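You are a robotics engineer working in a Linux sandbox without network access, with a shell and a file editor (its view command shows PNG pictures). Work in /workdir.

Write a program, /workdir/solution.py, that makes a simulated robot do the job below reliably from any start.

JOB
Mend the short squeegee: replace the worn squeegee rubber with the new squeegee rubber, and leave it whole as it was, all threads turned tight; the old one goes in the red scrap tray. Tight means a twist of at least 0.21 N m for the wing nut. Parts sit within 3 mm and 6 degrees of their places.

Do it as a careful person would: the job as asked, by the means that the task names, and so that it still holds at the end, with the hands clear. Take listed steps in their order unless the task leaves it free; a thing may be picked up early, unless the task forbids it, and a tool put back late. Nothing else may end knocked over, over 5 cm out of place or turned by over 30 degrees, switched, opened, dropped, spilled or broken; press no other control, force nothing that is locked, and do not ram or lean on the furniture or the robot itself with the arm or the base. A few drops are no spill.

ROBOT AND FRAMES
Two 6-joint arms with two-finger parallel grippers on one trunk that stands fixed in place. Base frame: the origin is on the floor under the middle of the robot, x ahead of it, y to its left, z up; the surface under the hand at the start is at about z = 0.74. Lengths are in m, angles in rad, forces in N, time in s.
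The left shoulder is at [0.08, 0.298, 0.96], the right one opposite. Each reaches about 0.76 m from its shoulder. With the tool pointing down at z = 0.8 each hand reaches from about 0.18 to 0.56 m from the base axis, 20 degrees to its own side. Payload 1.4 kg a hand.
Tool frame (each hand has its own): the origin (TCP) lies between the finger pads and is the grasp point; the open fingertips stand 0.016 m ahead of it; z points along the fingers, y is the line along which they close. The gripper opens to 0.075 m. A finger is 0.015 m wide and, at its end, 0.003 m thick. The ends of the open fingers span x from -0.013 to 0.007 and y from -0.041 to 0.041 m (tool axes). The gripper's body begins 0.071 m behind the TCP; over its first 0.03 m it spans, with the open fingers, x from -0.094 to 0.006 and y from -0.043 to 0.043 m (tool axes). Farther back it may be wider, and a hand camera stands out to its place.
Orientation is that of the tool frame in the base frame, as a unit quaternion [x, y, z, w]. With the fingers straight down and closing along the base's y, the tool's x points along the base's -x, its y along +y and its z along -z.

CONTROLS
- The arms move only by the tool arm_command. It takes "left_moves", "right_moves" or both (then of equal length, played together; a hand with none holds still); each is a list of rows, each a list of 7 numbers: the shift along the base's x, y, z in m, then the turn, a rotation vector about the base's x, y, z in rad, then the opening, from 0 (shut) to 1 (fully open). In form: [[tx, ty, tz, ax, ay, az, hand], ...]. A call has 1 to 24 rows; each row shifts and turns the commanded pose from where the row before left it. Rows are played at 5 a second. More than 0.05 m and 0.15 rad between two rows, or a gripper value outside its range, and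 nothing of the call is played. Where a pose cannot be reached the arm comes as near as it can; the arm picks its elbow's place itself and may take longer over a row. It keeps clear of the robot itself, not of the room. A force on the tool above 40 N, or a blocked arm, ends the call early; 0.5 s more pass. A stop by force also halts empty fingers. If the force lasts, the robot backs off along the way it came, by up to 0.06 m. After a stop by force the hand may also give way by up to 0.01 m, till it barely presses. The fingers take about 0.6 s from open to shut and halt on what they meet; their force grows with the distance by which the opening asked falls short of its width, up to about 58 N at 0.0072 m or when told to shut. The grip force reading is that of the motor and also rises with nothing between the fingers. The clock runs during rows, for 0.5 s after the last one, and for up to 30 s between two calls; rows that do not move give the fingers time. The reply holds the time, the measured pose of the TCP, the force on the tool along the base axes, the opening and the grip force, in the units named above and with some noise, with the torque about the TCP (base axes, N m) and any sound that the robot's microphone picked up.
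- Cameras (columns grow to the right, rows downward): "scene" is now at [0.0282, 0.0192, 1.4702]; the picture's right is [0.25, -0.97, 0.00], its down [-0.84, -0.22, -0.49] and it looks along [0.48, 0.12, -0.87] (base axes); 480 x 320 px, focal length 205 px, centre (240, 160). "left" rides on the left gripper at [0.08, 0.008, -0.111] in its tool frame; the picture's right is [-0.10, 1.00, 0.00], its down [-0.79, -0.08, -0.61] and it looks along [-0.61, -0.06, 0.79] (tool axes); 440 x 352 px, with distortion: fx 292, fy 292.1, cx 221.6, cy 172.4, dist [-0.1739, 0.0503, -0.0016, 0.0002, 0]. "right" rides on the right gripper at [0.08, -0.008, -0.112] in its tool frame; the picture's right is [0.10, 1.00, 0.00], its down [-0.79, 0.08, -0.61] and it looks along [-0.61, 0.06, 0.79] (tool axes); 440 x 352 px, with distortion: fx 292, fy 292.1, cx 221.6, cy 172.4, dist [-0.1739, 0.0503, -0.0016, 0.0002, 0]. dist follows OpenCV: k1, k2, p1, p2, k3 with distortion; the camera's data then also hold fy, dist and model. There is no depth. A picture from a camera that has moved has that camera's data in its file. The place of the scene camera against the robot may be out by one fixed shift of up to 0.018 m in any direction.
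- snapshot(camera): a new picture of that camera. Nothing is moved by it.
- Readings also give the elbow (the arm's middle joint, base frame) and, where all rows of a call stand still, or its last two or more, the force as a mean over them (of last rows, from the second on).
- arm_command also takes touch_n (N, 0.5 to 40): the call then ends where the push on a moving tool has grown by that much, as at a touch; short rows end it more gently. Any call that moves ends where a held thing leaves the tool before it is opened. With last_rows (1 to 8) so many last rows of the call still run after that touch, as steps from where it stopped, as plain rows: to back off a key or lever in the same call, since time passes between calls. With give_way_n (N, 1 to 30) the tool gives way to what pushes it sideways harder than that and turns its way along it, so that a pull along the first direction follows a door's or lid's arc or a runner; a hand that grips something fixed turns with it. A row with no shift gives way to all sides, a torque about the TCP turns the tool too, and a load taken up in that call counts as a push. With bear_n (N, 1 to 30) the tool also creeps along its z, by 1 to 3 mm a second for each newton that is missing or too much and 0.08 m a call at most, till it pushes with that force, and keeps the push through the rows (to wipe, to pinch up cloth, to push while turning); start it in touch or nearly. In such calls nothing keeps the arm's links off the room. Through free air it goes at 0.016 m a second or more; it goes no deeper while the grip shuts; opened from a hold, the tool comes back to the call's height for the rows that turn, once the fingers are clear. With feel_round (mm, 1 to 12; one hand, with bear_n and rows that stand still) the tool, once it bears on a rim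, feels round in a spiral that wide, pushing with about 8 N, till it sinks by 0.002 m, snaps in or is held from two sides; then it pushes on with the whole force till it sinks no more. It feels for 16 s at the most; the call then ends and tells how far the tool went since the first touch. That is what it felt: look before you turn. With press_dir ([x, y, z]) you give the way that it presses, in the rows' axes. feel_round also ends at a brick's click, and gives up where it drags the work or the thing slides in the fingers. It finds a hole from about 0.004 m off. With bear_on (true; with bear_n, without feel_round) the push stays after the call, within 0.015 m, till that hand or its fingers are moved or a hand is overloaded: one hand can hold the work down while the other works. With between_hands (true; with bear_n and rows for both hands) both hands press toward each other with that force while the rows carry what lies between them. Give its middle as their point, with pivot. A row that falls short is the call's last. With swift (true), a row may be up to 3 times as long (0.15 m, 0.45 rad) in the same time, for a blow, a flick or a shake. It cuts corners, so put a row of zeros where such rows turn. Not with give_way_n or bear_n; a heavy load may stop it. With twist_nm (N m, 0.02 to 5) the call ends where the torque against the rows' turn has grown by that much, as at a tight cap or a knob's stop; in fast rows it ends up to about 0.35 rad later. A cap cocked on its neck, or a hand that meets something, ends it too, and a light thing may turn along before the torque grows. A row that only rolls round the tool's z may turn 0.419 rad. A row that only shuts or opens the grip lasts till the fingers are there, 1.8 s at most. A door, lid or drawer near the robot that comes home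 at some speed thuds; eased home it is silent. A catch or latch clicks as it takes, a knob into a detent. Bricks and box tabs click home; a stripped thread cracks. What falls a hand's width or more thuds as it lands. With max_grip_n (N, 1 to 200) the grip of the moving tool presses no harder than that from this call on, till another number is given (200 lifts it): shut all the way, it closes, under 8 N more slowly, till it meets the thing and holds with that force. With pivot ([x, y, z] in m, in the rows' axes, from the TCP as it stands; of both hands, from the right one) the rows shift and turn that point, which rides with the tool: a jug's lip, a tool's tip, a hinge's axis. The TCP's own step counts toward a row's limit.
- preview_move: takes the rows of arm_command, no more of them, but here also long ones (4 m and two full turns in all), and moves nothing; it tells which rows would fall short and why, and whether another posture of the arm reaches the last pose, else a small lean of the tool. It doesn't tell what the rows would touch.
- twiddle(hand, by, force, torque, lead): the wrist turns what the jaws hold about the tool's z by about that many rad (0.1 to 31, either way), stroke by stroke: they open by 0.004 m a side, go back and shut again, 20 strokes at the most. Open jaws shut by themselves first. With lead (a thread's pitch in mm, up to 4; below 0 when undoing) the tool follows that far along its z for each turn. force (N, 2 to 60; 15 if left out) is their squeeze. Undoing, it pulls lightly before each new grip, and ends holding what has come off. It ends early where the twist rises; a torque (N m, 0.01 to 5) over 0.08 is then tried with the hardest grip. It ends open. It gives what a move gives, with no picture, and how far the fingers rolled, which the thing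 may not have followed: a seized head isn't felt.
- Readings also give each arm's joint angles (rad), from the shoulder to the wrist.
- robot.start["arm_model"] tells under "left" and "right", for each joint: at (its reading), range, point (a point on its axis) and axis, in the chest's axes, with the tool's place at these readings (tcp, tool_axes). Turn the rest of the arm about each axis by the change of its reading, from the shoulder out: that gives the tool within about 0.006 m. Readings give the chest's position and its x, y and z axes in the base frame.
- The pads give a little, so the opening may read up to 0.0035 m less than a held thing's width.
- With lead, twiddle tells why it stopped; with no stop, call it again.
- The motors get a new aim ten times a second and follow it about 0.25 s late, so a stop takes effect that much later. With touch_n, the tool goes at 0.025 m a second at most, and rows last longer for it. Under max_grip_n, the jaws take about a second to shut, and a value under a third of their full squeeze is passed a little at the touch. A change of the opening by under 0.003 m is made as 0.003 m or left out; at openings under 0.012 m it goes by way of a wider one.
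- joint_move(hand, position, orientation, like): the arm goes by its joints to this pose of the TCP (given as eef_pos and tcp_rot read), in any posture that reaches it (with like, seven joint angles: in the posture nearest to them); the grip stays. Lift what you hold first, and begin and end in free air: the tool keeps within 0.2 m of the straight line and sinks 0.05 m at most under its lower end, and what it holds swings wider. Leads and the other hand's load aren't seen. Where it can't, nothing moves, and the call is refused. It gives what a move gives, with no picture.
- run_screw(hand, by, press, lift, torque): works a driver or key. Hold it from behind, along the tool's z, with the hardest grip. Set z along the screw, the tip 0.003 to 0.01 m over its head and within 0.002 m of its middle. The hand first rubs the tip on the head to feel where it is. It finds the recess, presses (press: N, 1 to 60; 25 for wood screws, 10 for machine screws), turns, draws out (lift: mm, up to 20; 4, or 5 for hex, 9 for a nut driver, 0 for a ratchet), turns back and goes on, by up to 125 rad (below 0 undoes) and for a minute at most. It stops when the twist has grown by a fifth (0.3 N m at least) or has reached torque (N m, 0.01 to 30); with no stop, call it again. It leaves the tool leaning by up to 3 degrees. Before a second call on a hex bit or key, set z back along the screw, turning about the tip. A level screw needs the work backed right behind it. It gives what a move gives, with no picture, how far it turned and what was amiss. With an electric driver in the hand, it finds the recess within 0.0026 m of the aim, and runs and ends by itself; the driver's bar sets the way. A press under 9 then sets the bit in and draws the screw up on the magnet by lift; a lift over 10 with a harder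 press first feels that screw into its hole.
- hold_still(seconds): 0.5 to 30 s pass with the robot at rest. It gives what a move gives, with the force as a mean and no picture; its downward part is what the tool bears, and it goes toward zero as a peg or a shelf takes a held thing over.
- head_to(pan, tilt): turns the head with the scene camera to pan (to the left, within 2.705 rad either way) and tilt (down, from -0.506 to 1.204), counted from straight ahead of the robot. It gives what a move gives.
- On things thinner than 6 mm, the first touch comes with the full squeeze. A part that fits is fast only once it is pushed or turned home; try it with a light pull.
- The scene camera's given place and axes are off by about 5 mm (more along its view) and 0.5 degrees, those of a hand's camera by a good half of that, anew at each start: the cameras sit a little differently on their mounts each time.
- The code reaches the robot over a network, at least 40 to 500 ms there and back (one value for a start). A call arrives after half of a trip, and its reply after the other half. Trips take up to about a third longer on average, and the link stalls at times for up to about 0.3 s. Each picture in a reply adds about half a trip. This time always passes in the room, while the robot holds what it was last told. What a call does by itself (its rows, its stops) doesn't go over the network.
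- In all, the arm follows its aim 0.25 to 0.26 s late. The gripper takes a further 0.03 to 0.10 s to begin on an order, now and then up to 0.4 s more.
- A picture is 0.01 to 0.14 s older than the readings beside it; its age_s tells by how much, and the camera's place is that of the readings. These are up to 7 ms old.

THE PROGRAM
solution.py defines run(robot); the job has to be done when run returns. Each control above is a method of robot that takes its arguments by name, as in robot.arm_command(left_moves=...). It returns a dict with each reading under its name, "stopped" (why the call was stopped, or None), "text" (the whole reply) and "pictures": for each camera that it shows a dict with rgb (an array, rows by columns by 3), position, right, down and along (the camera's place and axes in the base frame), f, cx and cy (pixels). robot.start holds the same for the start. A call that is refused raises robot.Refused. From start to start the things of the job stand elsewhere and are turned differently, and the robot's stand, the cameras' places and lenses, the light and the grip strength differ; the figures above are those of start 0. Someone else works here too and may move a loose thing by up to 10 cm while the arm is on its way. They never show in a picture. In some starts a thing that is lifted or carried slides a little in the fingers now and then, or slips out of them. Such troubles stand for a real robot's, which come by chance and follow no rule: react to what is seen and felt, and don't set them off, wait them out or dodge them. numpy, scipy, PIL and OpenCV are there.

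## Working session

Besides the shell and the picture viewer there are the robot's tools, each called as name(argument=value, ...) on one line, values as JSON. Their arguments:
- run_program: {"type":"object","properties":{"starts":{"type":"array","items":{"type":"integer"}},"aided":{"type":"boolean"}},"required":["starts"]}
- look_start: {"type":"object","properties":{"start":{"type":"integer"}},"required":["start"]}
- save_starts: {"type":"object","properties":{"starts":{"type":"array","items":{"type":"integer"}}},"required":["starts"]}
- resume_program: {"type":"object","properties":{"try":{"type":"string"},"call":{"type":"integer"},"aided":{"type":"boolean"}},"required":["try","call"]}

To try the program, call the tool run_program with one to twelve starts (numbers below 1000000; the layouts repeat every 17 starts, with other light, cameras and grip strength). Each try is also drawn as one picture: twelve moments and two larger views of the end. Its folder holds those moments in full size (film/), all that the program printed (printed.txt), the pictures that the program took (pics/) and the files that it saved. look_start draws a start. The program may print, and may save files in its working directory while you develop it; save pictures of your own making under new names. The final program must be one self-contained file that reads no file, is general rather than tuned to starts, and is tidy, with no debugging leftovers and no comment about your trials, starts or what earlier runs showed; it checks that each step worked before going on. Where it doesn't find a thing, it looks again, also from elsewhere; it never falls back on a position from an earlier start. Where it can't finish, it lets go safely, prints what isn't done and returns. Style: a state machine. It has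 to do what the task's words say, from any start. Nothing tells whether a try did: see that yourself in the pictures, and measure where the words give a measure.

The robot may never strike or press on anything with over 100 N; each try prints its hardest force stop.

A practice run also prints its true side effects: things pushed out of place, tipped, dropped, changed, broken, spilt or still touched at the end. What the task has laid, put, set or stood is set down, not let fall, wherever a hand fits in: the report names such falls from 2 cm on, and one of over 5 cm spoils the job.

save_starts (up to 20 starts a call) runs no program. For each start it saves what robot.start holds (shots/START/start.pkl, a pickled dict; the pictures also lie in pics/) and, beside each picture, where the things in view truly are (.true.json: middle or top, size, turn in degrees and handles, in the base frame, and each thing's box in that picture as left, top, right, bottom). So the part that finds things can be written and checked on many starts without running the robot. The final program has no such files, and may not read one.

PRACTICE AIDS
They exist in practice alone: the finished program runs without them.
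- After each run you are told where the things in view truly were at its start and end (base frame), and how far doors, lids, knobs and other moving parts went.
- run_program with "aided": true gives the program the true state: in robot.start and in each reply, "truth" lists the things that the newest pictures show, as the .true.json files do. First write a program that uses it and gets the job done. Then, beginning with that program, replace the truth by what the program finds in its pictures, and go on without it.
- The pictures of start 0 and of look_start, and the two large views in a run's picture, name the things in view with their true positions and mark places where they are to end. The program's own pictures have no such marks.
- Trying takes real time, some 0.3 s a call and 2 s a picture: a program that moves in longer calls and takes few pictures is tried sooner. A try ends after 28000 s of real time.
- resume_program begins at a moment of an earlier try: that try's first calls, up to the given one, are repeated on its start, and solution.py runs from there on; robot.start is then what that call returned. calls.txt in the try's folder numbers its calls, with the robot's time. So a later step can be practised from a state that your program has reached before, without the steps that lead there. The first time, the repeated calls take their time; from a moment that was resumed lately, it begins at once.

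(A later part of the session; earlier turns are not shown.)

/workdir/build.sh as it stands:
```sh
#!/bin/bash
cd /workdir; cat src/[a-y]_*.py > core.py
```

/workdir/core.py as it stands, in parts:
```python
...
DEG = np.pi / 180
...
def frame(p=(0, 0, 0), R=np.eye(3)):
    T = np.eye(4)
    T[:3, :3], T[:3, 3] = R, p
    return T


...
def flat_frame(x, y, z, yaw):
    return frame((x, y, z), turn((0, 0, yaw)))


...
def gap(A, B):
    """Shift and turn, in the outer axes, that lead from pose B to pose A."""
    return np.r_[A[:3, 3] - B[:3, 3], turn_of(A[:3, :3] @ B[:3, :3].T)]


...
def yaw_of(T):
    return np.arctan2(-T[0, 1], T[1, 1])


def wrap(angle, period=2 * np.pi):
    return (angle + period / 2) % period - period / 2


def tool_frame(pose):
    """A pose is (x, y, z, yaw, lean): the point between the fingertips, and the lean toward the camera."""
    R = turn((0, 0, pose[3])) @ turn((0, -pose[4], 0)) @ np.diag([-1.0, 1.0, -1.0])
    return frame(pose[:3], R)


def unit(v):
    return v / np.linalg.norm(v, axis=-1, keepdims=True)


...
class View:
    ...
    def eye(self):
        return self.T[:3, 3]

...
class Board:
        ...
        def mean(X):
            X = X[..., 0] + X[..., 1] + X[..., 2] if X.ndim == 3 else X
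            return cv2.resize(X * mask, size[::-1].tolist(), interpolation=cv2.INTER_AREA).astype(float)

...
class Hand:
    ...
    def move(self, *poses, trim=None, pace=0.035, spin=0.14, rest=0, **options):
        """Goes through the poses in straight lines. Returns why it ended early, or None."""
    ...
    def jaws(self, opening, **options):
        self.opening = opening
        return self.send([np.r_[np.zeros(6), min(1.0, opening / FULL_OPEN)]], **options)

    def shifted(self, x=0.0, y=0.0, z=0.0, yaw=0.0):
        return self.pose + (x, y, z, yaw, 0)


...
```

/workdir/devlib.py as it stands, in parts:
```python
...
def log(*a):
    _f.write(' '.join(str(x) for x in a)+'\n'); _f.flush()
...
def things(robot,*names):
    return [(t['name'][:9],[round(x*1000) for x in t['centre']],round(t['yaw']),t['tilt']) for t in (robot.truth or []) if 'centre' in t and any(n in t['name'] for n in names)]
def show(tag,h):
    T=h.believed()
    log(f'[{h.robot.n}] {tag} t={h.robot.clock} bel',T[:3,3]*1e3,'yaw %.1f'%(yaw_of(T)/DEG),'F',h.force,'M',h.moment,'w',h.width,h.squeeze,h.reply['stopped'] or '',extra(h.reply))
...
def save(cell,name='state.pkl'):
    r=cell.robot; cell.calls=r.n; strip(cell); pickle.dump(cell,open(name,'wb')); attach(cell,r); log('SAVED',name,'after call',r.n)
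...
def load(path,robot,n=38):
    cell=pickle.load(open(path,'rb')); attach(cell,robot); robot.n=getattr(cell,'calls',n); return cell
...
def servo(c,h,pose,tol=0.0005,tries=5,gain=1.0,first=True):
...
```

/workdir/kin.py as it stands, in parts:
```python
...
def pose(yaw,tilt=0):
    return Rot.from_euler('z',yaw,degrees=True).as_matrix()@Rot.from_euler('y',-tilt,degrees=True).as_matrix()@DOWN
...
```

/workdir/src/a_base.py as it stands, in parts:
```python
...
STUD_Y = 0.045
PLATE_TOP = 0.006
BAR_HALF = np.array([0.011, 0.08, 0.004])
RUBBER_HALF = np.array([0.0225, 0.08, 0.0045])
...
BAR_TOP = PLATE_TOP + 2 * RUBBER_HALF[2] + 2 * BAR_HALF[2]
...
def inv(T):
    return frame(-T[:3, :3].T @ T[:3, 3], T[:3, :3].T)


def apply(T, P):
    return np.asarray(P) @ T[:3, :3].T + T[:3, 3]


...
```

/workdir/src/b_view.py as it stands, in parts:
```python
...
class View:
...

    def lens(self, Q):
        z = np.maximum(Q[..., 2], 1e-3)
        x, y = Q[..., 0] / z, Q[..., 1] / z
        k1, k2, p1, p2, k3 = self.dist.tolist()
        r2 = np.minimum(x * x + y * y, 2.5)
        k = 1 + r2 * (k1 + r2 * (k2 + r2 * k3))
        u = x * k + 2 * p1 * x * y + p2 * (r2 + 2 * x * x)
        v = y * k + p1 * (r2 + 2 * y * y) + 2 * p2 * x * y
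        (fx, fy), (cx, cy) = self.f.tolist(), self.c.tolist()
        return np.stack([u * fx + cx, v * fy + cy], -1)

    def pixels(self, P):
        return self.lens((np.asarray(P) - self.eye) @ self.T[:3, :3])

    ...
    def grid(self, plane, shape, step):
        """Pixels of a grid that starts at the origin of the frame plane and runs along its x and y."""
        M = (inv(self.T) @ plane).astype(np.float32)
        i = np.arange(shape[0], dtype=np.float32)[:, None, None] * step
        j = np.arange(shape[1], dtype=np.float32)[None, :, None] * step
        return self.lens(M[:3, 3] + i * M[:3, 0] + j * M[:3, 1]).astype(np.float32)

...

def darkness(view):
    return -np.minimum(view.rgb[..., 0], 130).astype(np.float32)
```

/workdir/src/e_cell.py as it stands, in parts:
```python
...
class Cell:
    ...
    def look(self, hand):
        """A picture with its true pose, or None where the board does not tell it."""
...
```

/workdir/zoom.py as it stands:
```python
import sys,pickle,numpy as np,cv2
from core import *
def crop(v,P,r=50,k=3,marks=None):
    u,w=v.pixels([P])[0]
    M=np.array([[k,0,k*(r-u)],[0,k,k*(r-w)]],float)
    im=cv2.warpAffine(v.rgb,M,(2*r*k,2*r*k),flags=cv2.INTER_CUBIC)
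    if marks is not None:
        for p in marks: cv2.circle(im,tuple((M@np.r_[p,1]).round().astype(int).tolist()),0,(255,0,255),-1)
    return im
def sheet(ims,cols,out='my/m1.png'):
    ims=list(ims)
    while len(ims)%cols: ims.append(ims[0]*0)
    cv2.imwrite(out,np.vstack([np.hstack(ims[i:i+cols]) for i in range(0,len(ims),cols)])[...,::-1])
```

View /workdir/my/m1.png

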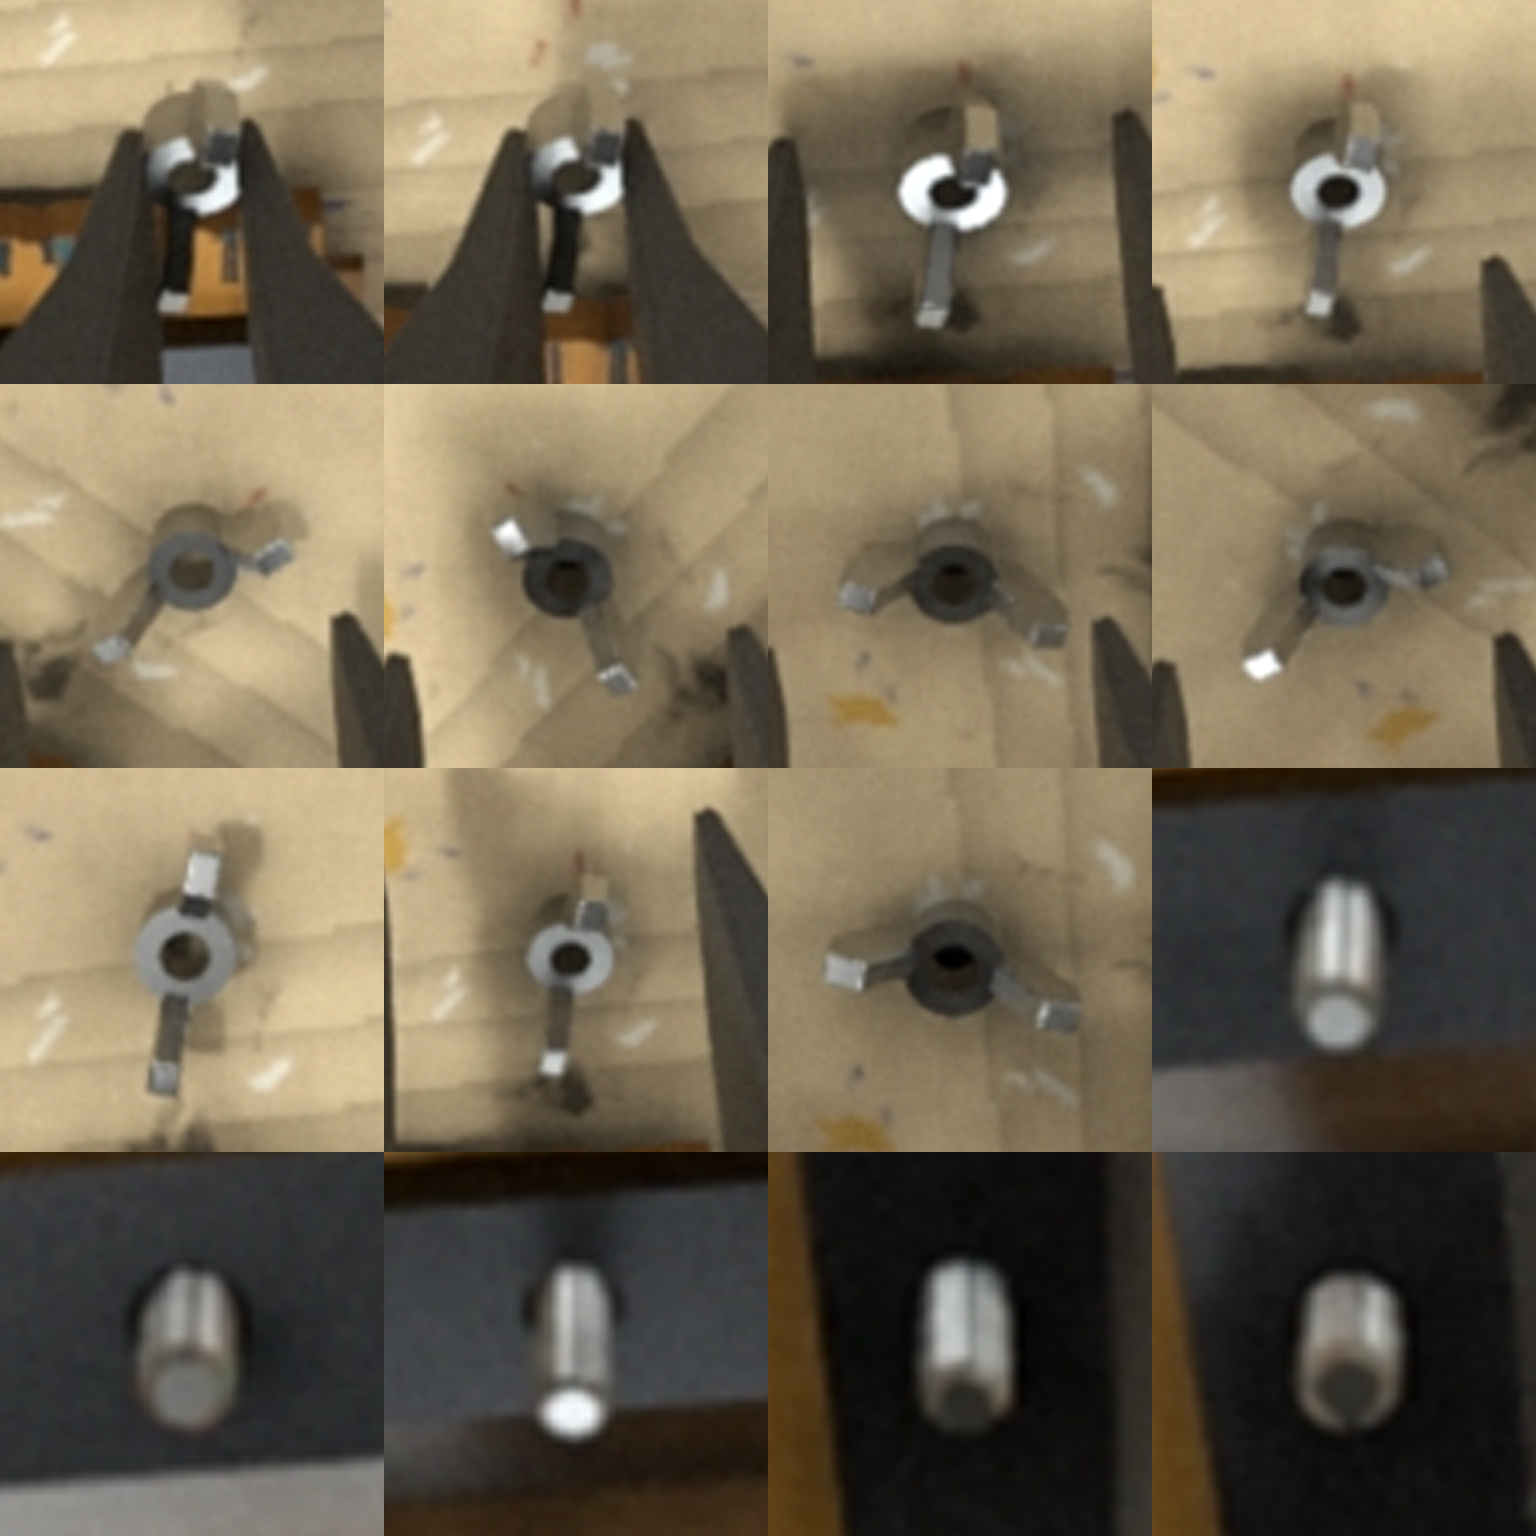

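```bash
cd /workdir && cat > t_nut.py <<'EOF'
from zoom import *
from scipy.optimize import minimize
np.set_printoptions(suppress=True,linewidth=170,precision=2)
V=pickle.load(open('runs/011_start0/views.pkl','rb'))
def tensor(v):
    g=cv2.GaussianBlur(v.log,(0,0),0.7)
    m=g.mean(2,keepdims=True); g=np.concatenate([m,(g-m)*2.0],2)
    gx,gy=cv2.Sobel(g,-1,1,0)/8,cv2.Sobel(g,-1,0,1)/8
    return np.stack([(gx*gx).sum(2),(gx*gy).sum(2),(gy*gy).sum(2)],-1)
def score(v,P,D):
    uv=v.pixels(P); t=unit(v.pixels(P+D*1e-4)-uv); nx,ny=t[:,1],-t[:,0]
    J=cv2.remap(v.J,uv[None].astype(np.float32),None,cv2.INTER_CUBIC)[0]
    e=np.sqrt(np.maximum(J[:,0]*nx*nx+2*J[:,1]*nx*ny+J[:,2]*ny*ny,0))
    return (e/(e+0.1)).mean()
def circle(x,y,z,r,n=32):
    a=np.arange(n)*2*np.pi/n
    return np.c_[x+r*np.cos(a),y+r*np.sin(a),z+0*a]/1e3,np.c_[-np.sin(a),np.cos(a),0*a]
N=[v for t,v,w in V if t in('open','up','nut')]; S=[v for t,v,w in V if t=='stud']
for v in N+S: v.J=tensor(v)
def opt(f,x0,st=0.7):
    x0=np.array(x0,float)
    r=minimize(lambda x:-f(x),x0,method='Nelder-Mead',options=dict(initial_simplex=np.vstack([x0,x0+np.eye(len(x0))*st]),xatol=0.01,fatol=1e-5,maxiter=3000)); return r.x,-r.fun
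x,s=opt(lambda x:np.mean([score(v,*circle(*x[:4]))+score(v,*circle(*x[:3],x[4])) for v in N]),(-75.5,59.3,10,6.5,2.8)); print('hub',x,s)
for v in N: print('   ',opt(lambda y:score(v,*circle(*y,x[2],x[3]))+score(v,*circle(*y,x[2],x[4])),x[:2]))
for z0 in (33,35,37):
  y,s=opt(lambda x:np.mean([score(v,*circle(*x)) for v in S]),(0,45,z0,1.9)); print('stud',y,s)
for v in S: print('   ',opt(lambda q:score(v,*circle(*q,*y[2:])),y[:2],0.4))
ims=[]
yaw=163*DEG
for k in (4,5,8,2,3):
    v=N[k]
    for side in (0,):
        u=np.array([np.cos(yaw),np.sin(yaw),0]); n=np.cross(u,[0,0,1]); c=np.r_[x[:2],0]/1e3
        n=n*np.sign((v.eye-c)@n)
        R=np.c_[[0,0,-1.],u,np.cross([0,0,-1.],u)]
        pl=frame(c+n*0.0018-u*0.02+(0,0,0.024),R)
        im=cv2.remap(v.rgb,v.grid(pl,(14*28,14*40),0.001/14),None,cv2.INTER_CUBIC)
        im=np.clip((im.astype(float)-40)*1.6,0,255).astype(np.uint8)
        for i in range(0,28,2):
            for j in range(0,40,2): cv2.circle(im,(j*14,i*14),1 if (i-24)%10 or (j-20)%10 else 2,(255,0,255),-1)
        ims.append(im)
v=N[6]
for z in (0.019,):
    pl=flat_frame(x[0]/1e3,x[1]/1e3,z,yaw+np.pi/2)@frame((-0.014,-0.02,0))
    im=cv2.remap(v.rgb,v.grid(pl,(14*28,14*40),0.001/14),None,cv2.INTER_CUBIC)
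    for i in range(0,28,2):
        for j in range(0,40,2): cv2.circle(im,(j*14,i*14),1 if (i-14)%10 or (j-20)%10 else 2,(255,0,255),-1)
    ims.append(im)
sheet(ims,3)
EOF
python3 t_nut.py
```

```text
hub [-75.96  59.15   8.92   6.41   2.95] 1.3698786716870173
    (array([-75.96,  59.17]), np.float64(1.4730324084140454))
    (array([-75.95,  59.22]), np.float64(1.4919042816912804))
    (array([-75.87,  59.22]), np.float64(1.2383523816245492))
    (array([-76.12,  59.19]), np.float64(1.3541886046901042))
    (array([-76.01,  59.2 ]), np.float64(1.3348788837513719))
    (array([-75.96,  59.18]), np.float64(1.3561537558534547))
    (array([-75.86,  59.09]), np.float64(1.3234203693188262))
    (array([-75.86,  59.09]), np.float64(1.462940861754416))
    (array([-75.96,  59.15]), np.float64(1.308112485981566))
stud [-2.   46.8  36.38  1.16] 0.5498706182181092
stud [ 0.24 44.71 36.95  2.3 ] 0.697411205139614
stud [ 0.17 44.76 37.09  2.33] 0.6973246542185381
    (array([ 0.14, 44.71]), np.float64(0.7251592128351876))
    (array([ 0.36, 45.06]), np.float64(0.6158025016588817))
    (array([-0.14, 44.74]), np.float64(0.8178068613220342))
    (array([-0.33, 45.42]), np.float64(0.7124568308493187))
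    (array([ 0.53, 44.33]), np.float64(0.6920724681797217))
```

View /workdir/my/m1.png

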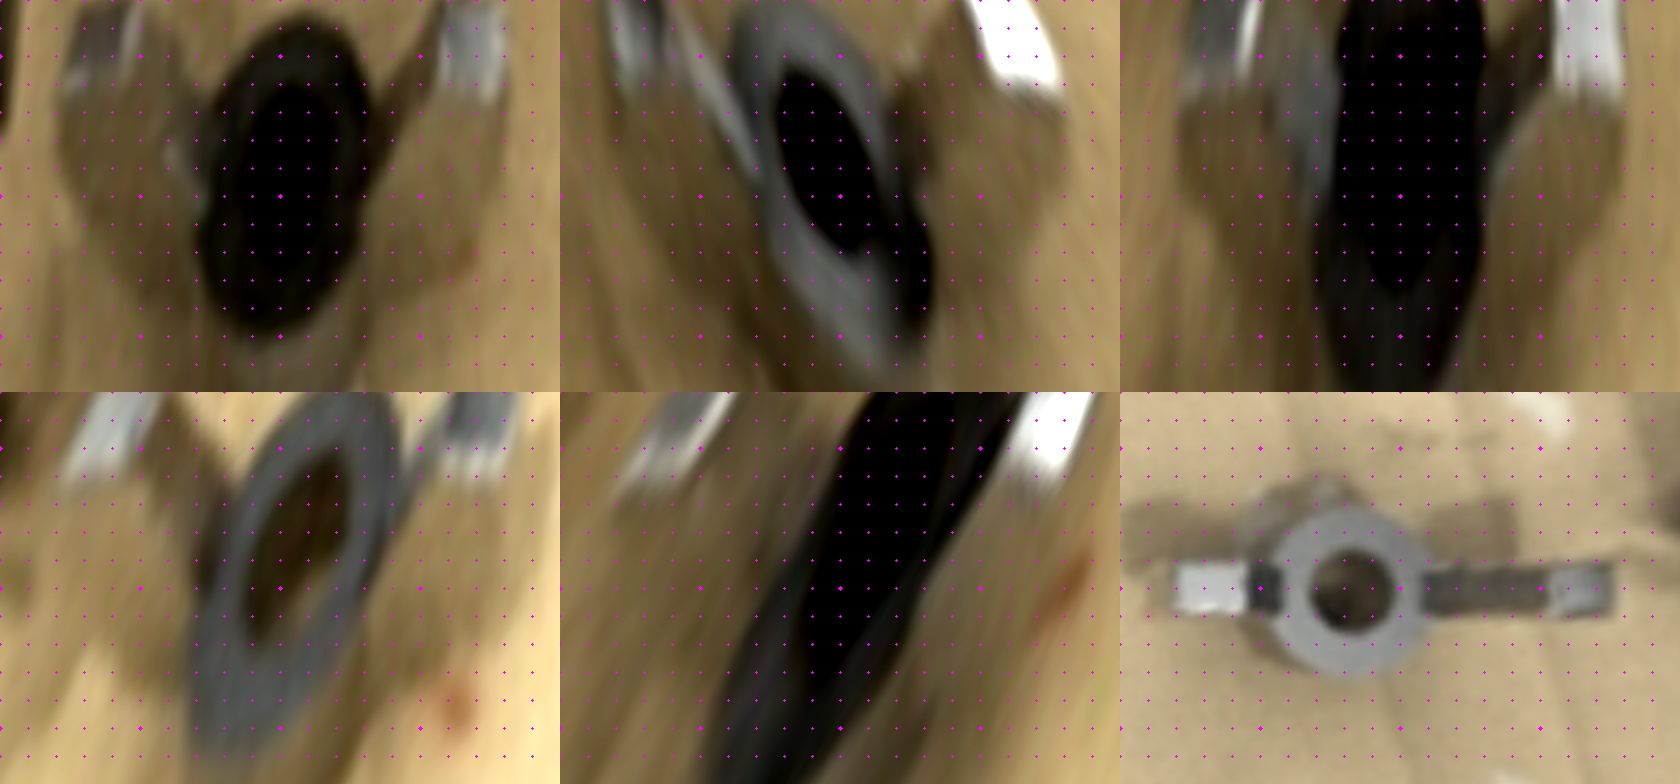

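```bash
cd /workdir && cat >> src/b_view.py <<'EOF'
def circle_edges(x, y, z, radius, n):
    a = (np.arange(n) + 0.5) * 2 * np.pi / n
    return np.c_[x + radius * np.cos(a), y + radius * np.sin(a), z + 0 * a, -np.sin(a), np.cos(a), 0 * a]


def line_edges(a, b, n):
    a, b = np.array(a, float), np.array(b, float)
    return np.c_[a + (np.arange(n)[:, None] + 0.5) / n * (b - a), np.tile(unit(b - a), (n, 1))]


def nut_edges():
    """Points and directions of the edges on a wing nut's upper side; its wings lie along x."""
    edges = [circle_edges(0, 0, HUB_TOP, 0.0065, 28), circle_edges(0, 0, HUB_TOP, 0.003, 16)]
    for s in (-1, 1):
        root, peak, end = (np.array([s * r, 0, z]) for r, z in ((0.0055, HUB_TOP), (0.0112, 0.0187), (0.0152, 0.0177)))
        side = np.array([0, 0.0018, 0])
        edges += [line_edges(a + t, b + t, n) for a, b, n in ((root, peak, 4), (peak, end, 3)) for t in (side, -side)]
        edges += [line_edges(a - side, a + side, 2) for a in (peak, end)]
    return np.vstack(edges)


def stud_edges(eye, foot):
    """The same for a stud that shows from the height foot up, as seen from eye."""
    side = 0.003 * unit(np.cross(eye, (0, 0, 1)))
    rim = circle_edges(0, 0, STUD_TOP - 0.0007, 0.003, 20)
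    return np.vstack([circle_edges(0, 0, STUD_TOP, 0.0023, 14), rim[rim[:, :2] @ eye[:2] < 0]]
                     + [line_edges(t + (0, 0, foot + 0.001), t + (0, 0, STUD_TOP - 0.001), 8) for t in (side, -side)])


def edge_fit(view, edges, frames):
    """How clearly the edges show, from 0 to 1, with the thing in each of the frames."""
    M = (inv(view.T) @ frames).astype(np.float32)
    points, along = (edges[:, k:k + 3].astype(np.float32) @ M[:, :3, :3].transpose(0, 2, 1) for k in (0, 3))
    points += M[:, None, :3, 3]
    uv = view.lens(points)
    t = unit(view.lens(points + along * np.float32(1e-3)) - uv)
    J = cv2.remap(view.gradients(), uv, None, cv2.INTER_CUBIC)
    across = J[..., 0] * t[..., 1] ** 2 - 2 * J[..., 1] * t[..., 0] * t[..., 1] + J[..., 2] * t[..., 0] ** 2
    strength = np.sqrt(np.maximum(across, 0))
    return (strength / (strength + 0.1)).mean(1)


def match_edges(shots, T, reach, step):
    """Seeks a thing within reach of the frame T: shifts and turns about its own axes.

    A shot is (view, edges). Returns the best frame and its fit."""
    reach, step = np.array(reach, float), np.array(step, float)
    best, counts = np.zeros(6), np.round(reach / step)
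    for _ in range(7):
        X = best + np.stack(np.meshgrid(*(np.arange(-n, n + 1) for n in counts)), -1).reshape(-1, 6) * step
        frames = np.tile(np.eye(4), (len(X), 1, 1))
        frames[:, :3, 3], frames[:, :3, :3] = X[:, :3], Rotation.from_rotvec(X[:, 3:]).as_matrix()
        frames = T @ frames
        fit = np.concatenate([np.mean([edge_fit(view, edges, frames[k:k + 4000]) for view, edges in shots], 0)
                              for k in range(0, len(X), 4000)])
        k = np.argmax(fit)
        best, counts, step = X[k], np.sign(reach), step * 0.6
    return frames[k], fit[k]


EOF
python3 - <<'EOF'
s=open('/workdir/src/b_view.py').read()
s=s.replace('''    def lens(self, Q):''','''    def gradients(self):
        """The products xx, xy and yy of the colour gradient."""
        if getattr(self, "tensor", None) is None:
            soft = cv2.GaussianBlur(self.log, (0, 0), 0.7)
            grey = soft.mean(2, keepdims=True)
            gx, gy = (cv2.Sobel(np.concatenate([grey, 2 * (soft - grey)], 2), -1, *d) / 8 for d in ((1, 0), (0, 1)))
            self.tensor = np.stack([(gx * gx).sum(2), (gx * gy).sum(2), (gy * gy).sum(2)], -1)
        return self.tensor

    def lens(self, Q):''')
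s=s.replace("def darkness(view):\n    return -np.minimum(view.rgb[..., 0], 130).astype(np.float32)\n\ndef","def darkness(view):\n    return -np.minimum(view.rgb[..., 0], 130).astype(np.float32)\n\n\ndef")
open('/workdir/src/b_view.py','w').write(s)
s=open('/workdir/src/a_base.py').read()
s=s.replace("PLATE_TOP = 0.006\n","STUD_TOP = 0.037\nHUB_TOP = 0.009\nPLATE_TOP = 0.006\n")
open('/workdir/src/a_base.py','w').write(s)
EOF
./build.sh; cat > t_nut.py <<'EOF'
from zoom import *
import time
np.set_printoptions(suppress=True,linewidth=170,precision=2)
V=pickle.load(open('runs/011_start0/views.pkl','rb'))
E=nut_edges(); ims=[]
def P(T): return np.r_[T[:3,3]*1e3,np.arctan2(T[1,0],T[0,0])/DEG,np.arcsin(T[2,0])/DEG]
ref=[v for t,v,w in V if t=='down'][-1].tool
held=inv(ref)@flat_frame(-0.07596,0.05915,0,-17*DEG)
for t,v,w in V:
    t0=time.time()
    if t in('open','up','nut'):
        T,f=match_edges([(v,E)],frame((-0.074,0.062,0)),(.006,.006,0,0,0,1.5),(.001,.001,1,1,1,.17)); print(t,P(T),'%.2f %.2fs'%(f,time.time()-t0))
        ims.append(crop(v,T[:3,3]+(0,0,.008),48,3,v.pixels(apply(T,E[:,:3]))))
    if t in('lift','over','low','down'):
        B=v.tool@held
        T,f=match_edges([(v,E)],B,(.004,.001,0,0,0,.3),(.0007,.0007,1,1,1,.1)); 
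        T2,f2=match_edges([(v,E)],B,(.004,.001,0.004,0,0.3,.1),(.001,.001,.001,1,.1,.1))
        print(t,P(inv(B)@T),'%.2f'%f,P(inv(B)@T2),'%.2f %.2fs'%(f2,time.time()-t0))
        if t!='down': ims.append(crop(v,T[:3,3]+(0,0,.008),48,3,v.pixels(apply(T,E[:,:3]))))
    if t=='stud':
        B=frame((0,0.045,0)); S=stud_edges(v.eye-B[:3,3],BAR_TOP)
        T,f=match_edges([(v,S)],B,(.003,.003,0,0,0,0),(.0005,.0005,1,1,1,1)); print(t,P(T),'%.2f'%f)
        ims.append(crop(v,(0,0.045,0.03),24,6,v.pixels(apply(T,S[:,:3]))))
sheet(ims,6)
EOF
python3 t_nut.py
```

```text
lift [ 0.09  0.52  0.    0.27 -0.  ] 0.56 [ -0.65   0.03  -0.17   4.79 -11.15] 0.58 0.08s
lift [ 0.23  0.46  0.   -0.27 -0.  ] 0.59 [ -0.82   0.     0.06   5.32 -10.68] 0.62 0.07s
lift [ 0.38  0.41  0.    0.27 -0.  ] 0.59 [ -1.6    0.     0.74   4.69 -10.18] 0.61 0.07s
lift [ 0.4   0.64  0.   -0.79 -0.  ] 0.59 [ -0.97   0.08  -0.06   5.34 -10.38] 0.59 0.07s
over [ 0.38  0.6   0.   -1.5  -0.  ] 0.66 [ -1.09   0.6    0.04   2.9  -17.  ] 0.66 0.07s
low [ 0.43  0.62 -0.   -1.59 -0.  ] 0.66 [ -1.74  -0.08   0.89   5.66 -16.72] 0.65 0.07s
down [ 0.44  0.61  0.   -1.57  0.  ] 0.66 [ 3.02  1.05 -2.25 -0.48  2.06] 0.66 0.07s
down [ 0.42  0.59  0.   -1.59 -0.  ] 0.66 [ 3.27  1.08 -2.5  -0.56  2.06] 0.66 0.07s
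down [ 0.4   0.62  0.   -1.59 -0.  ] 0.66 [ 3.45  1.14 -2.7  -0.18  2.06] 0.66 0.07s
down [ 0.16  0.45  0.    0.56 -0.  ] 0.66 [ -0.29  -0.    -0.44   5.79 -10.2 ] 0.66 0.07s
down [ 0.38  0.63  0.   -1.5   0.  ] 0.67 [-0.91  0.05 -0.03  4.5  -8.89] 0.68 0.07s
down [ 0.49  0.62 -0.   -1.62 -0.  ] 0.69 [-1.52  0.08  1.78  0.18  0.27] 0.68 0.07s
down [ 0.46  0.62 -0.   -1.77 -0.  ] 0.68 [ 3.44  1.   -2.77 -0.    1.8 ] 0.68 0.07s
open [-75.97  59.23   0.   -15.97   0.  ] 0.67 0.04s
up [-76.16  59.24   0.   -17.14   0.  ] 0.65 0.05s
nut [-76.08  59.03   0.   -16.43   0.  ] 0.58 0.05s
nut [-76.23  59.32   0.   -17.12   0.  ] 0.62 0.04s
nut [-76.05  59.23   0.   -17.57   0.  ] 0.58 0.04s
nut [-75.95  59.19   0.   -17.24   0.  ] 0.61 0.04s
nut [-75.9   59.1    0.   -17.57   0.  ] 0.62 0.04s
nut [-75.97  59.12   0.   -16.64   0.  ] 0.66 0.04s
nut [-76.12  59.31   0.   -16.48   0.  ] 0.59 0.04s
stud [-0.11 44.64  0.    0.    0.  ] 0.73
stud [-0.46 45.04  0.    0.    0.  ] 0.69
stud [-0.15 44.82  0.    0.    0.  ] 0.75
stud [ 0.31 45.27  0.    0.    0.  ] 0.78
stud [ 0.24 44.63  0.    0.    0.  ] 0.77
```

View /workdir/my/m1.png

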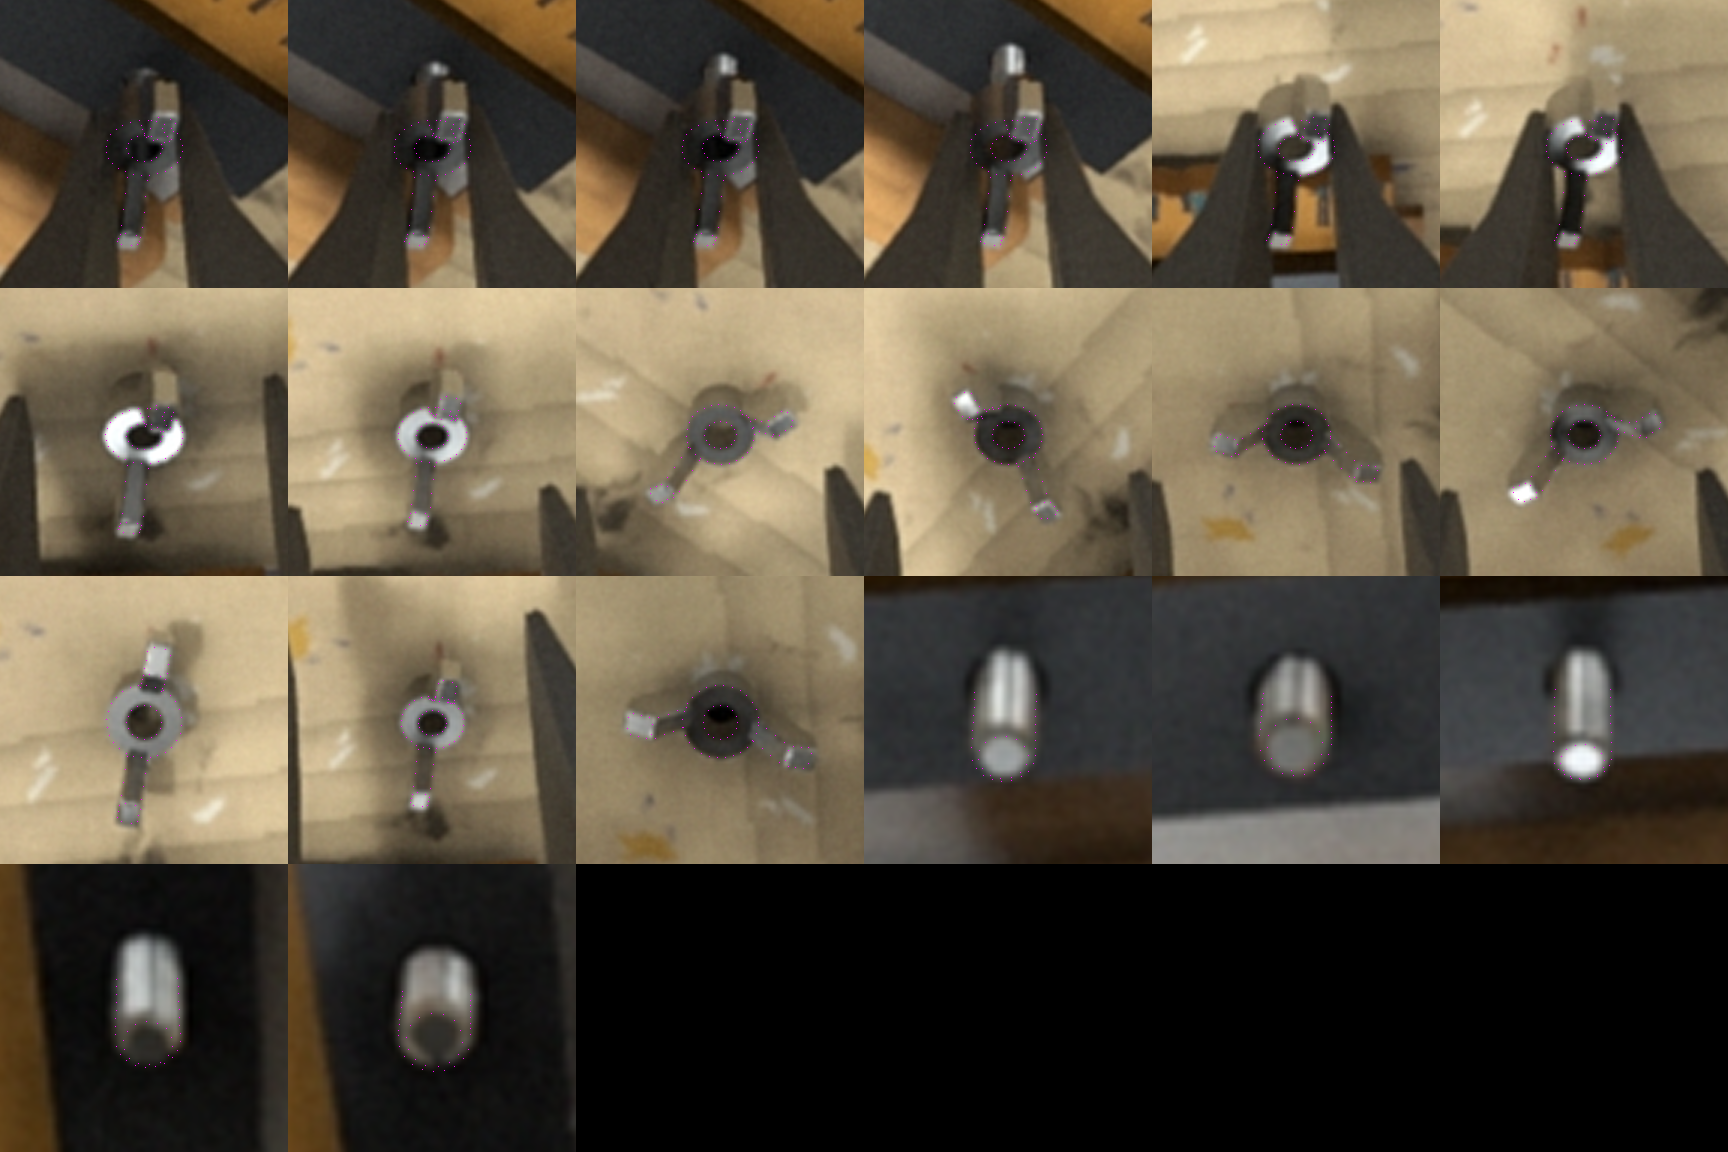

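```bash
cd /workdir && cat >> devlib.py <<'EOF'
def PP(T): return np.r_[T[:3,3]*1e3,np.arctan2(T[1,0],T[0,0])/DEG,np.arccos(min(1,abs(T[2,2])))/DEG]
def pose_of(T,near):
    yaw=near+wrap(yaw_of(T)-near)
    return np.r_[T[:3,3],yaw,np.arctan2(T[:2,2]@(np.cos(yaw),np.sin(yaw)),-T[2,2])]
EOF
cat > solution.py <<'EOF'
import sys; sys.path.insert(0,'/workdir')
from devlib import *
@guarded
def run(robot):
    c=load('/workdir/runs/011_start0/state.pkl',robot)
    h=c.hands[0]; E=nut_edges(); L=10*DEG
    v=c.look(h); B=frame((0,0.045,0))
    stud,f=match_edges([(v,stud_edges(v.eye-B[:3,3],BAR_TOP))],B,(.003,.003,0,0,0,0),(.0005,.0005,1,1,1,1)); log('stud',PP(stud),f)
    h.opening=0.03
    h.move((-0.075,0.06,0.05,-17*DEG,L),spin=0.3,rest=1); v=c.look(h)
    nut,f=match_edges([(v,E)],frame((-0.074,0.062,0)),(.006,.006,0,0,0,1.5),(.001,.001,1,1,1,.17)); log('nut',PP(nut),f)
    yaw=yaw_of(nut)
    v=servo(c,h,(*nut[:2,3],0.012,yaw,L),tries=1)
    h.move((*nut[:2,3],0.004,yaw,L),trim=h.trim+0.8*gap(tool_frame(h.pose),v.tool),rest=2)
    v=servo(c,h,h.pose,tries=3,first=False,gain=0.6,tol=0.001)
    h.jaws(0); show('shut',h); v=c.look(h)
    nut,f=match_edges([(v,E)],nut,(.003,.003,0,0,0,.3),(.001,.001,1,1,1,.1)); held=inv(v.tool)@nut; log('nut',PP(nut),f,'tool',PP(v.tool),things(robot,'nut'))
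    h.move(h.shifted(z=0.045),(0,0.045,0.052,45*DEG,L),spin=0.2,rest=2)
    v=c.look(h); nut,f=match_edges([(v,E)],v.tool@held,(.003,.001,0,0,0,.2),(.0007,.0007,1,1,1,.1)); log('held change',PP(inv(v.tool@held)@nut),f,things(robot,'nut'))
    save(c,'above.pkl')
    for z in (6,4,2.5,1.5,1.5,1.5,1.5,-2,-4,-6,-8,-9):
        nut=v.tool@held
        e=np.r_[stud[:2,3],STUD_TOP+z/1e3]-nut[:3,3]
        if z==1.5 and np.linalg.norm(e[:2])<0.0005 and abs(e[2])<0.001: continue
        h.move(h.shifted(*(e*(0.7,0.7,0.9))),rest=2); v=c.look(h)
        log(z,'nut',PP(v.tool@held)-np.r_[stud[:2,3]*1e3,37,0,0],'F',h.force,things(robot,'nut')[:1])
    save(c,'on.pkl')
    for s in range(4):
        h.move(h.shifted(yaw=-180*DEG,z=-0.0005),spin=0.3,rest=2); show('turned',h)
        v=c.look(h); log(s,'end',v and v.tool[:3,3]*1e3, things(robot,'nut','holder'))
        h.jaws(0.04)
        h.move(h.shifted(yaw=180*DEG),spin=0.3,rest=1)
        v=c.look(h); log(s,'back',v and v.tool[:3,3]*1e3,things(robot,'nut')[:1])
        h.jaws(0)
    save(c,'s4.pkl')
EOF
```

```text
(no output)
```

resume_program(try="011_start0", call=194, aided=true)

```text
start 0: the program ran to its end; ended at 338 s after 53 calls; force stops 0; side effects: squeegee nut0 is still touched; picture: runs/012_start0/film.png
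truly, at the start (base frame, m): new squeegee rubber middle [0.419, 0.345, 0.761], turned -90.0 degrees; clamp bar middle [0.405, 0.11, 0.768], turned -90.0 degrees; wing nut middle [0.405, 0.155, 0.781], turned -90.0 degrees; wing nut middle [0.405, 0.065, 0.781], turned -90.0 degrees; worn squeegee rubber middle [0.393, 0.11, 0.759], turned -90.0 degrees; red scrap tray top [0.425, -0.13, 0.753], turned -90.0 degrees; red scrap tray middle [0.425, -0.13, 0.761], turned -90.0 degrees; squeegee work board middle [0.375, 0.11, 0.748], turned -90.0 degrees; squeegee holder middle [0.429, 0.11, 0.767], turned -90.0 degrees; squeegee leaflet middle [0.679, 0.192, 0.873], turned -103.0 degrees
truly, at the end (base frame, m): new squeegee rubber middle [0.419, 0.345, 0.761], turned -90.0 degrees; clamp bar middle [0.405, 0.11, 0.768], turned -90.0 degrees; wing nut middle [0.405, 0.155, 0.785], turned -128.0 degrees; wing nut middle [0.405, 0.065, 0.781], turned -90.0 degrees; worn squeegee rubber middle [0.394, 0.11, 0.759], turned -90.0 degrees; red scrap tray top [0.425, -0.13, 0.753], turned -90.0 degrees; squeegee holder middle [0.429, 0.11, 0.767], turned -90.0 degrees; squeegee work board middle [0.375, 0.11, 0.748], turned -90.0 degrees; squeegee leaflet middle [0.679, 0.192, 0.873], turned -103.0 degrees; red scrap tray middle [0.425, -0.13, 0.761], turned -90.0 degrees
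```

```bash
cd /workdir && d=$(ls -d runs/* | tail -1) && echo $d && cat $d/dev.txt | sed "s/('wing nut', \[405, 65, 781\], -90, 0), //" | cut -c1-190
```

```text
runs/012_start0
stud [ 0.32 44.92  0.    0.    0.  ] 0.7518859
nut [-76.09  59.23   0.   -15.88   0.  ] 0.607031
  [199] servo err [ 4.12  3.84 -2.9   1.74 -0.68  1.28] model [-0.11 -0.7  -0.6   0.05  0.21 -0.25] F [-0.14 -0.24  1.72] (266, np.float64(0.8664495114006515))
  [201] servo err [ 1.72 -1.06  0.36  0.16 -0.03 -0.15] model [ 0.17  0.35 -0.7   0.08  0.22 -0.1 ] F [-1.96  1.17  1.84] (237, np.float64(0.8843283582089553))
  [203] servo err [ 0.04 -0.25  0.49  0.21  0.08 -0.2 ] model [ 0.17  0.37 -0.73  0.05  0.23 -0.04] F [-3.16  1.35  2.12] (233, np.float64(0.8859315589353612))
[204] shut t=281.2 bel [-76.12  59.21   4.42] yaw -15.5 F [-0.34  0.5   0.92] M [ 0.    0.07 -0.05] w 0.0117 57.9  
nut [-75.85  59.28   0.   -16.67   0.  ] 0.683766 tool [-76.1   59.44   3.5  164.36  10.13] [('wing nut', [329, 169, 759], 163, 0), ('wing nut', [405, 65, 781], -90, 0)]
held change [ 0.27  0.2   0.   -0.97  0.  ] 0.6159605 [('wing nut', [408, 152, 807], -137, 2), ('wing nut', [405, 65, 781], -90, 0)]
SAVED above.pkl after call 207
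6 nut [-0.58 -0.29  8.38 43.79  0.79] F [-0.03 -0.53  1.92] [('wing nut', [404, 155, 804], -137, 1)]
4 nut [-0.51 -0.08  5.04 43.81  0.86] F [-0.1  -0.47  2.05] [('wing nut', [404, 155, 800], -137, 1)]
2.5 nut [-0.45  0.17  2.16 43.85  0.73] F [-0.36  0.09  2.37] [('wing nut', [404, 155, 798], -137, 1)]
-2 nut [ 0.16 -0.02 -2.32 43.85  0.8 ] F [-0.01  0.08  2.31] [('wing nut', [405, 155, 793], -137, 1)]
-4 nut [ 0.11  0.01 -3.95 43.86  0.73] F [-1.52  0.84  1.68] [('wing nut', [405, 155, 791], -137, 1)]
-6 nut [-0.15  0.12 -5.97 43.87  0.68] F [-1.01  0.47  1.6 ] [('wing nut', [405, 155, 789], -137, 1)]
-8 nut [-0.08  0.3  -7.91 43.93  0.52] F [-2.91  0.68  1.96] [('wing nut', [405, 155, 787], -137, 1)]
-9 nut [-0.01  0.34 -8.03 43.94  0.48] F [-1.65  0.5   3.84] [('wing nut', [405, 155, 787], -137, 0)]
SAVED on.pkl after call 223
[224] turned t=302.4 bel [ 0.18 45.56 32.63] yaw -133.5 F [ 1.22 -0.33  3.66] M [-0.15  0.03  0.07] w 0.0117 57.8  
0 end [ 0.43 45.53 32.04] [('wing nut', [405, 155, 787], 45, 0), ('squeegee ', [429, 110, 767], -90, 0)]
0 back [ 0.82 43.25 27.81] [('wing nut', [405, 155, 787], 45, 0)]
[230] turned t=311.9 bel [-0.41 45.61 29.79] yaw -133.5 F [-4.05  2.19  0.07] M [-0.16  0.08  0.08] w 0.0117 57.3  
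1 end [ 0.29 45.82 29.21] [('wing nut', [405, 155, 788], -133, 1), ('wing nut', [404, 65, 782], -90, 1), ('squeegee ', [429, 110, 768], -90, 1)]
1 back [ 0.71 43.17 28.  ] [('wing nut', [405, 155, 786], -133, 0)]
[236] turned t=321.5 bel [ 0.32 46.36 28.65] yaw -133.6 F [-0.94  0.41 -0.12] M [-0.05 -0.04  0.08] w 0.0117 58.2  
2 end [ 0.71 46.51 27.65] [('wing nut', [405, 155, 786], 49, 0), ('squeegee ', [429, 110, 767], -90, 0)]
2 back [ 0.71 44.19 26.78] [('wing nut', [405, 155, 786], 49, 0)]
[242] turned t=331.3 bel [-0.57 45.3  29.15] yaw -133.3 F [-0.3  -0.3  -2.67] M [-0.04  0.06  0.09] w 0.0115 57.5  
3 end [ 0.16 45.29 28.23] [('wing nut', [405, 155, 787], -128, 1), ('wing nut', [404, 65, 782], -90, 1), ('squeegee ', [429, 110, 768], -90, 1)]
3 back [ 0.86 44.84 27.27] [('wing nut', [405, 155, 785], -128, 0)]
SAVED s4.pkl after call 247
```

```bash
cd /workdir && cat > solution.py <<'EOF'
import sys; sys.path.insert(0,'/workdir')
from devlib import *
@guarded
def run(robot):
    c=load('/workdir/runs/012_start0/s4.pkl',robot)
    h=c.hands[0]
    for s in range(4,16):
        if s>=9: save(c,f's{s}.pkl')
        aim=h.pose.copy()
        why=h.move(h.shifted(yaw=-180*DEG,z=-0.0004),spin=0.14,rest=2,twist_nm=0.15); show('turned',h)
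        if why: break
        h.jaws(0.04)
        h.move(h.shifted(yaw=180*DEG),spin=0.3,rest=1)
        h.jaws(0); show('shut',h)
    log(h.reply['text'][:600])
    v=c.look(h); log(PP(v.tool),things(robot,'nut','holder'))
    h.move(h.pose,rest=2); show('zero',h)
    save(c,'stop.pkl')
    for k in range(24):
        why=h.move(h.shifted(yaw=-3*DEG),rest=2); show('cmd %.1f'%(h.pose[3]/DEG),h)
        if k%3==2: v=c.look(h); log(v and PP(v.tool),things(robot,'nut','holder'))
        if why or 'crack' in h.reply['text']: log(h.reply['text'][:300]); break
EOF
```

```text
(no output)
```

resume_program(try="012_start0", call=247, aided=true)

```text
start 0: the program ran to its end; ended at 445 s after 52 calls; force stops 0; side effects: squeegee bar is still touched; squeegee nut0 is still touched; picture: runs/013_start0/film.png
truly, at the start (base frame, m): new squeegee rubber middle [0.419, 0.345, 0.761], turned -90.0 degrees; clamp bar middle [0.405, 0.11, 0.768], turned -90.0 degrees; wing nut middle [0.405, 0.155, 0.781], turned -90.0 degrees; wing nut middle [0.405, 0.065, 0.781], turned -90.0 degrees; worn squeegee rubber middle [0.393, 0.11, 0.759], turned -90.0 degrees; red scrap tray top [0.425, -0.13, 0.753], turned -90.0 degrees; red scrap tray middle [0.425, -0.13, 0.761], turned -90.0 degrees; squeegee work board middle [0.375, 0.11, 0.748], turned -90.0 degrees; squeegee holder middle [0.429, 0.11, 0.767], turned -90.0 degrees; squeegee leaflet middle [0.679, 0.192, 0.873], turned -103.0 degrees
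truly, at the end (base frame, m): new squeegee rubber middle [0.419, 0.345, 0.761], turned -90.0 degrees; clamp bar middle [0.405, 0.11, 0.768], turned -90.0 degrees; wing nut middle [0.405, 0.156, 0.783], turned -120.0 degrees; wing nut middle [0.404, 0.066, 0.781], turned -90.0 degrees; worn squeegee rubber middle [0.393, 0.111, 0.759], turned -90.0 degrees; red scrap tray top [0.425, -0.13, 0.753], turned -90.0 degrees; squeegee holder middle [0.429, 0.11, 0.767], turned -90.0 degrees; squeegee work board middle [0.375, 0.11, 0.748], turned -90.0 degrees; squeegee leaflet middle [0.679, 0.192, 0.873], turned -103.0 degrees; red scrap tray middle [0.425, -0.13, 0.761], turned -90.0 degrees
```

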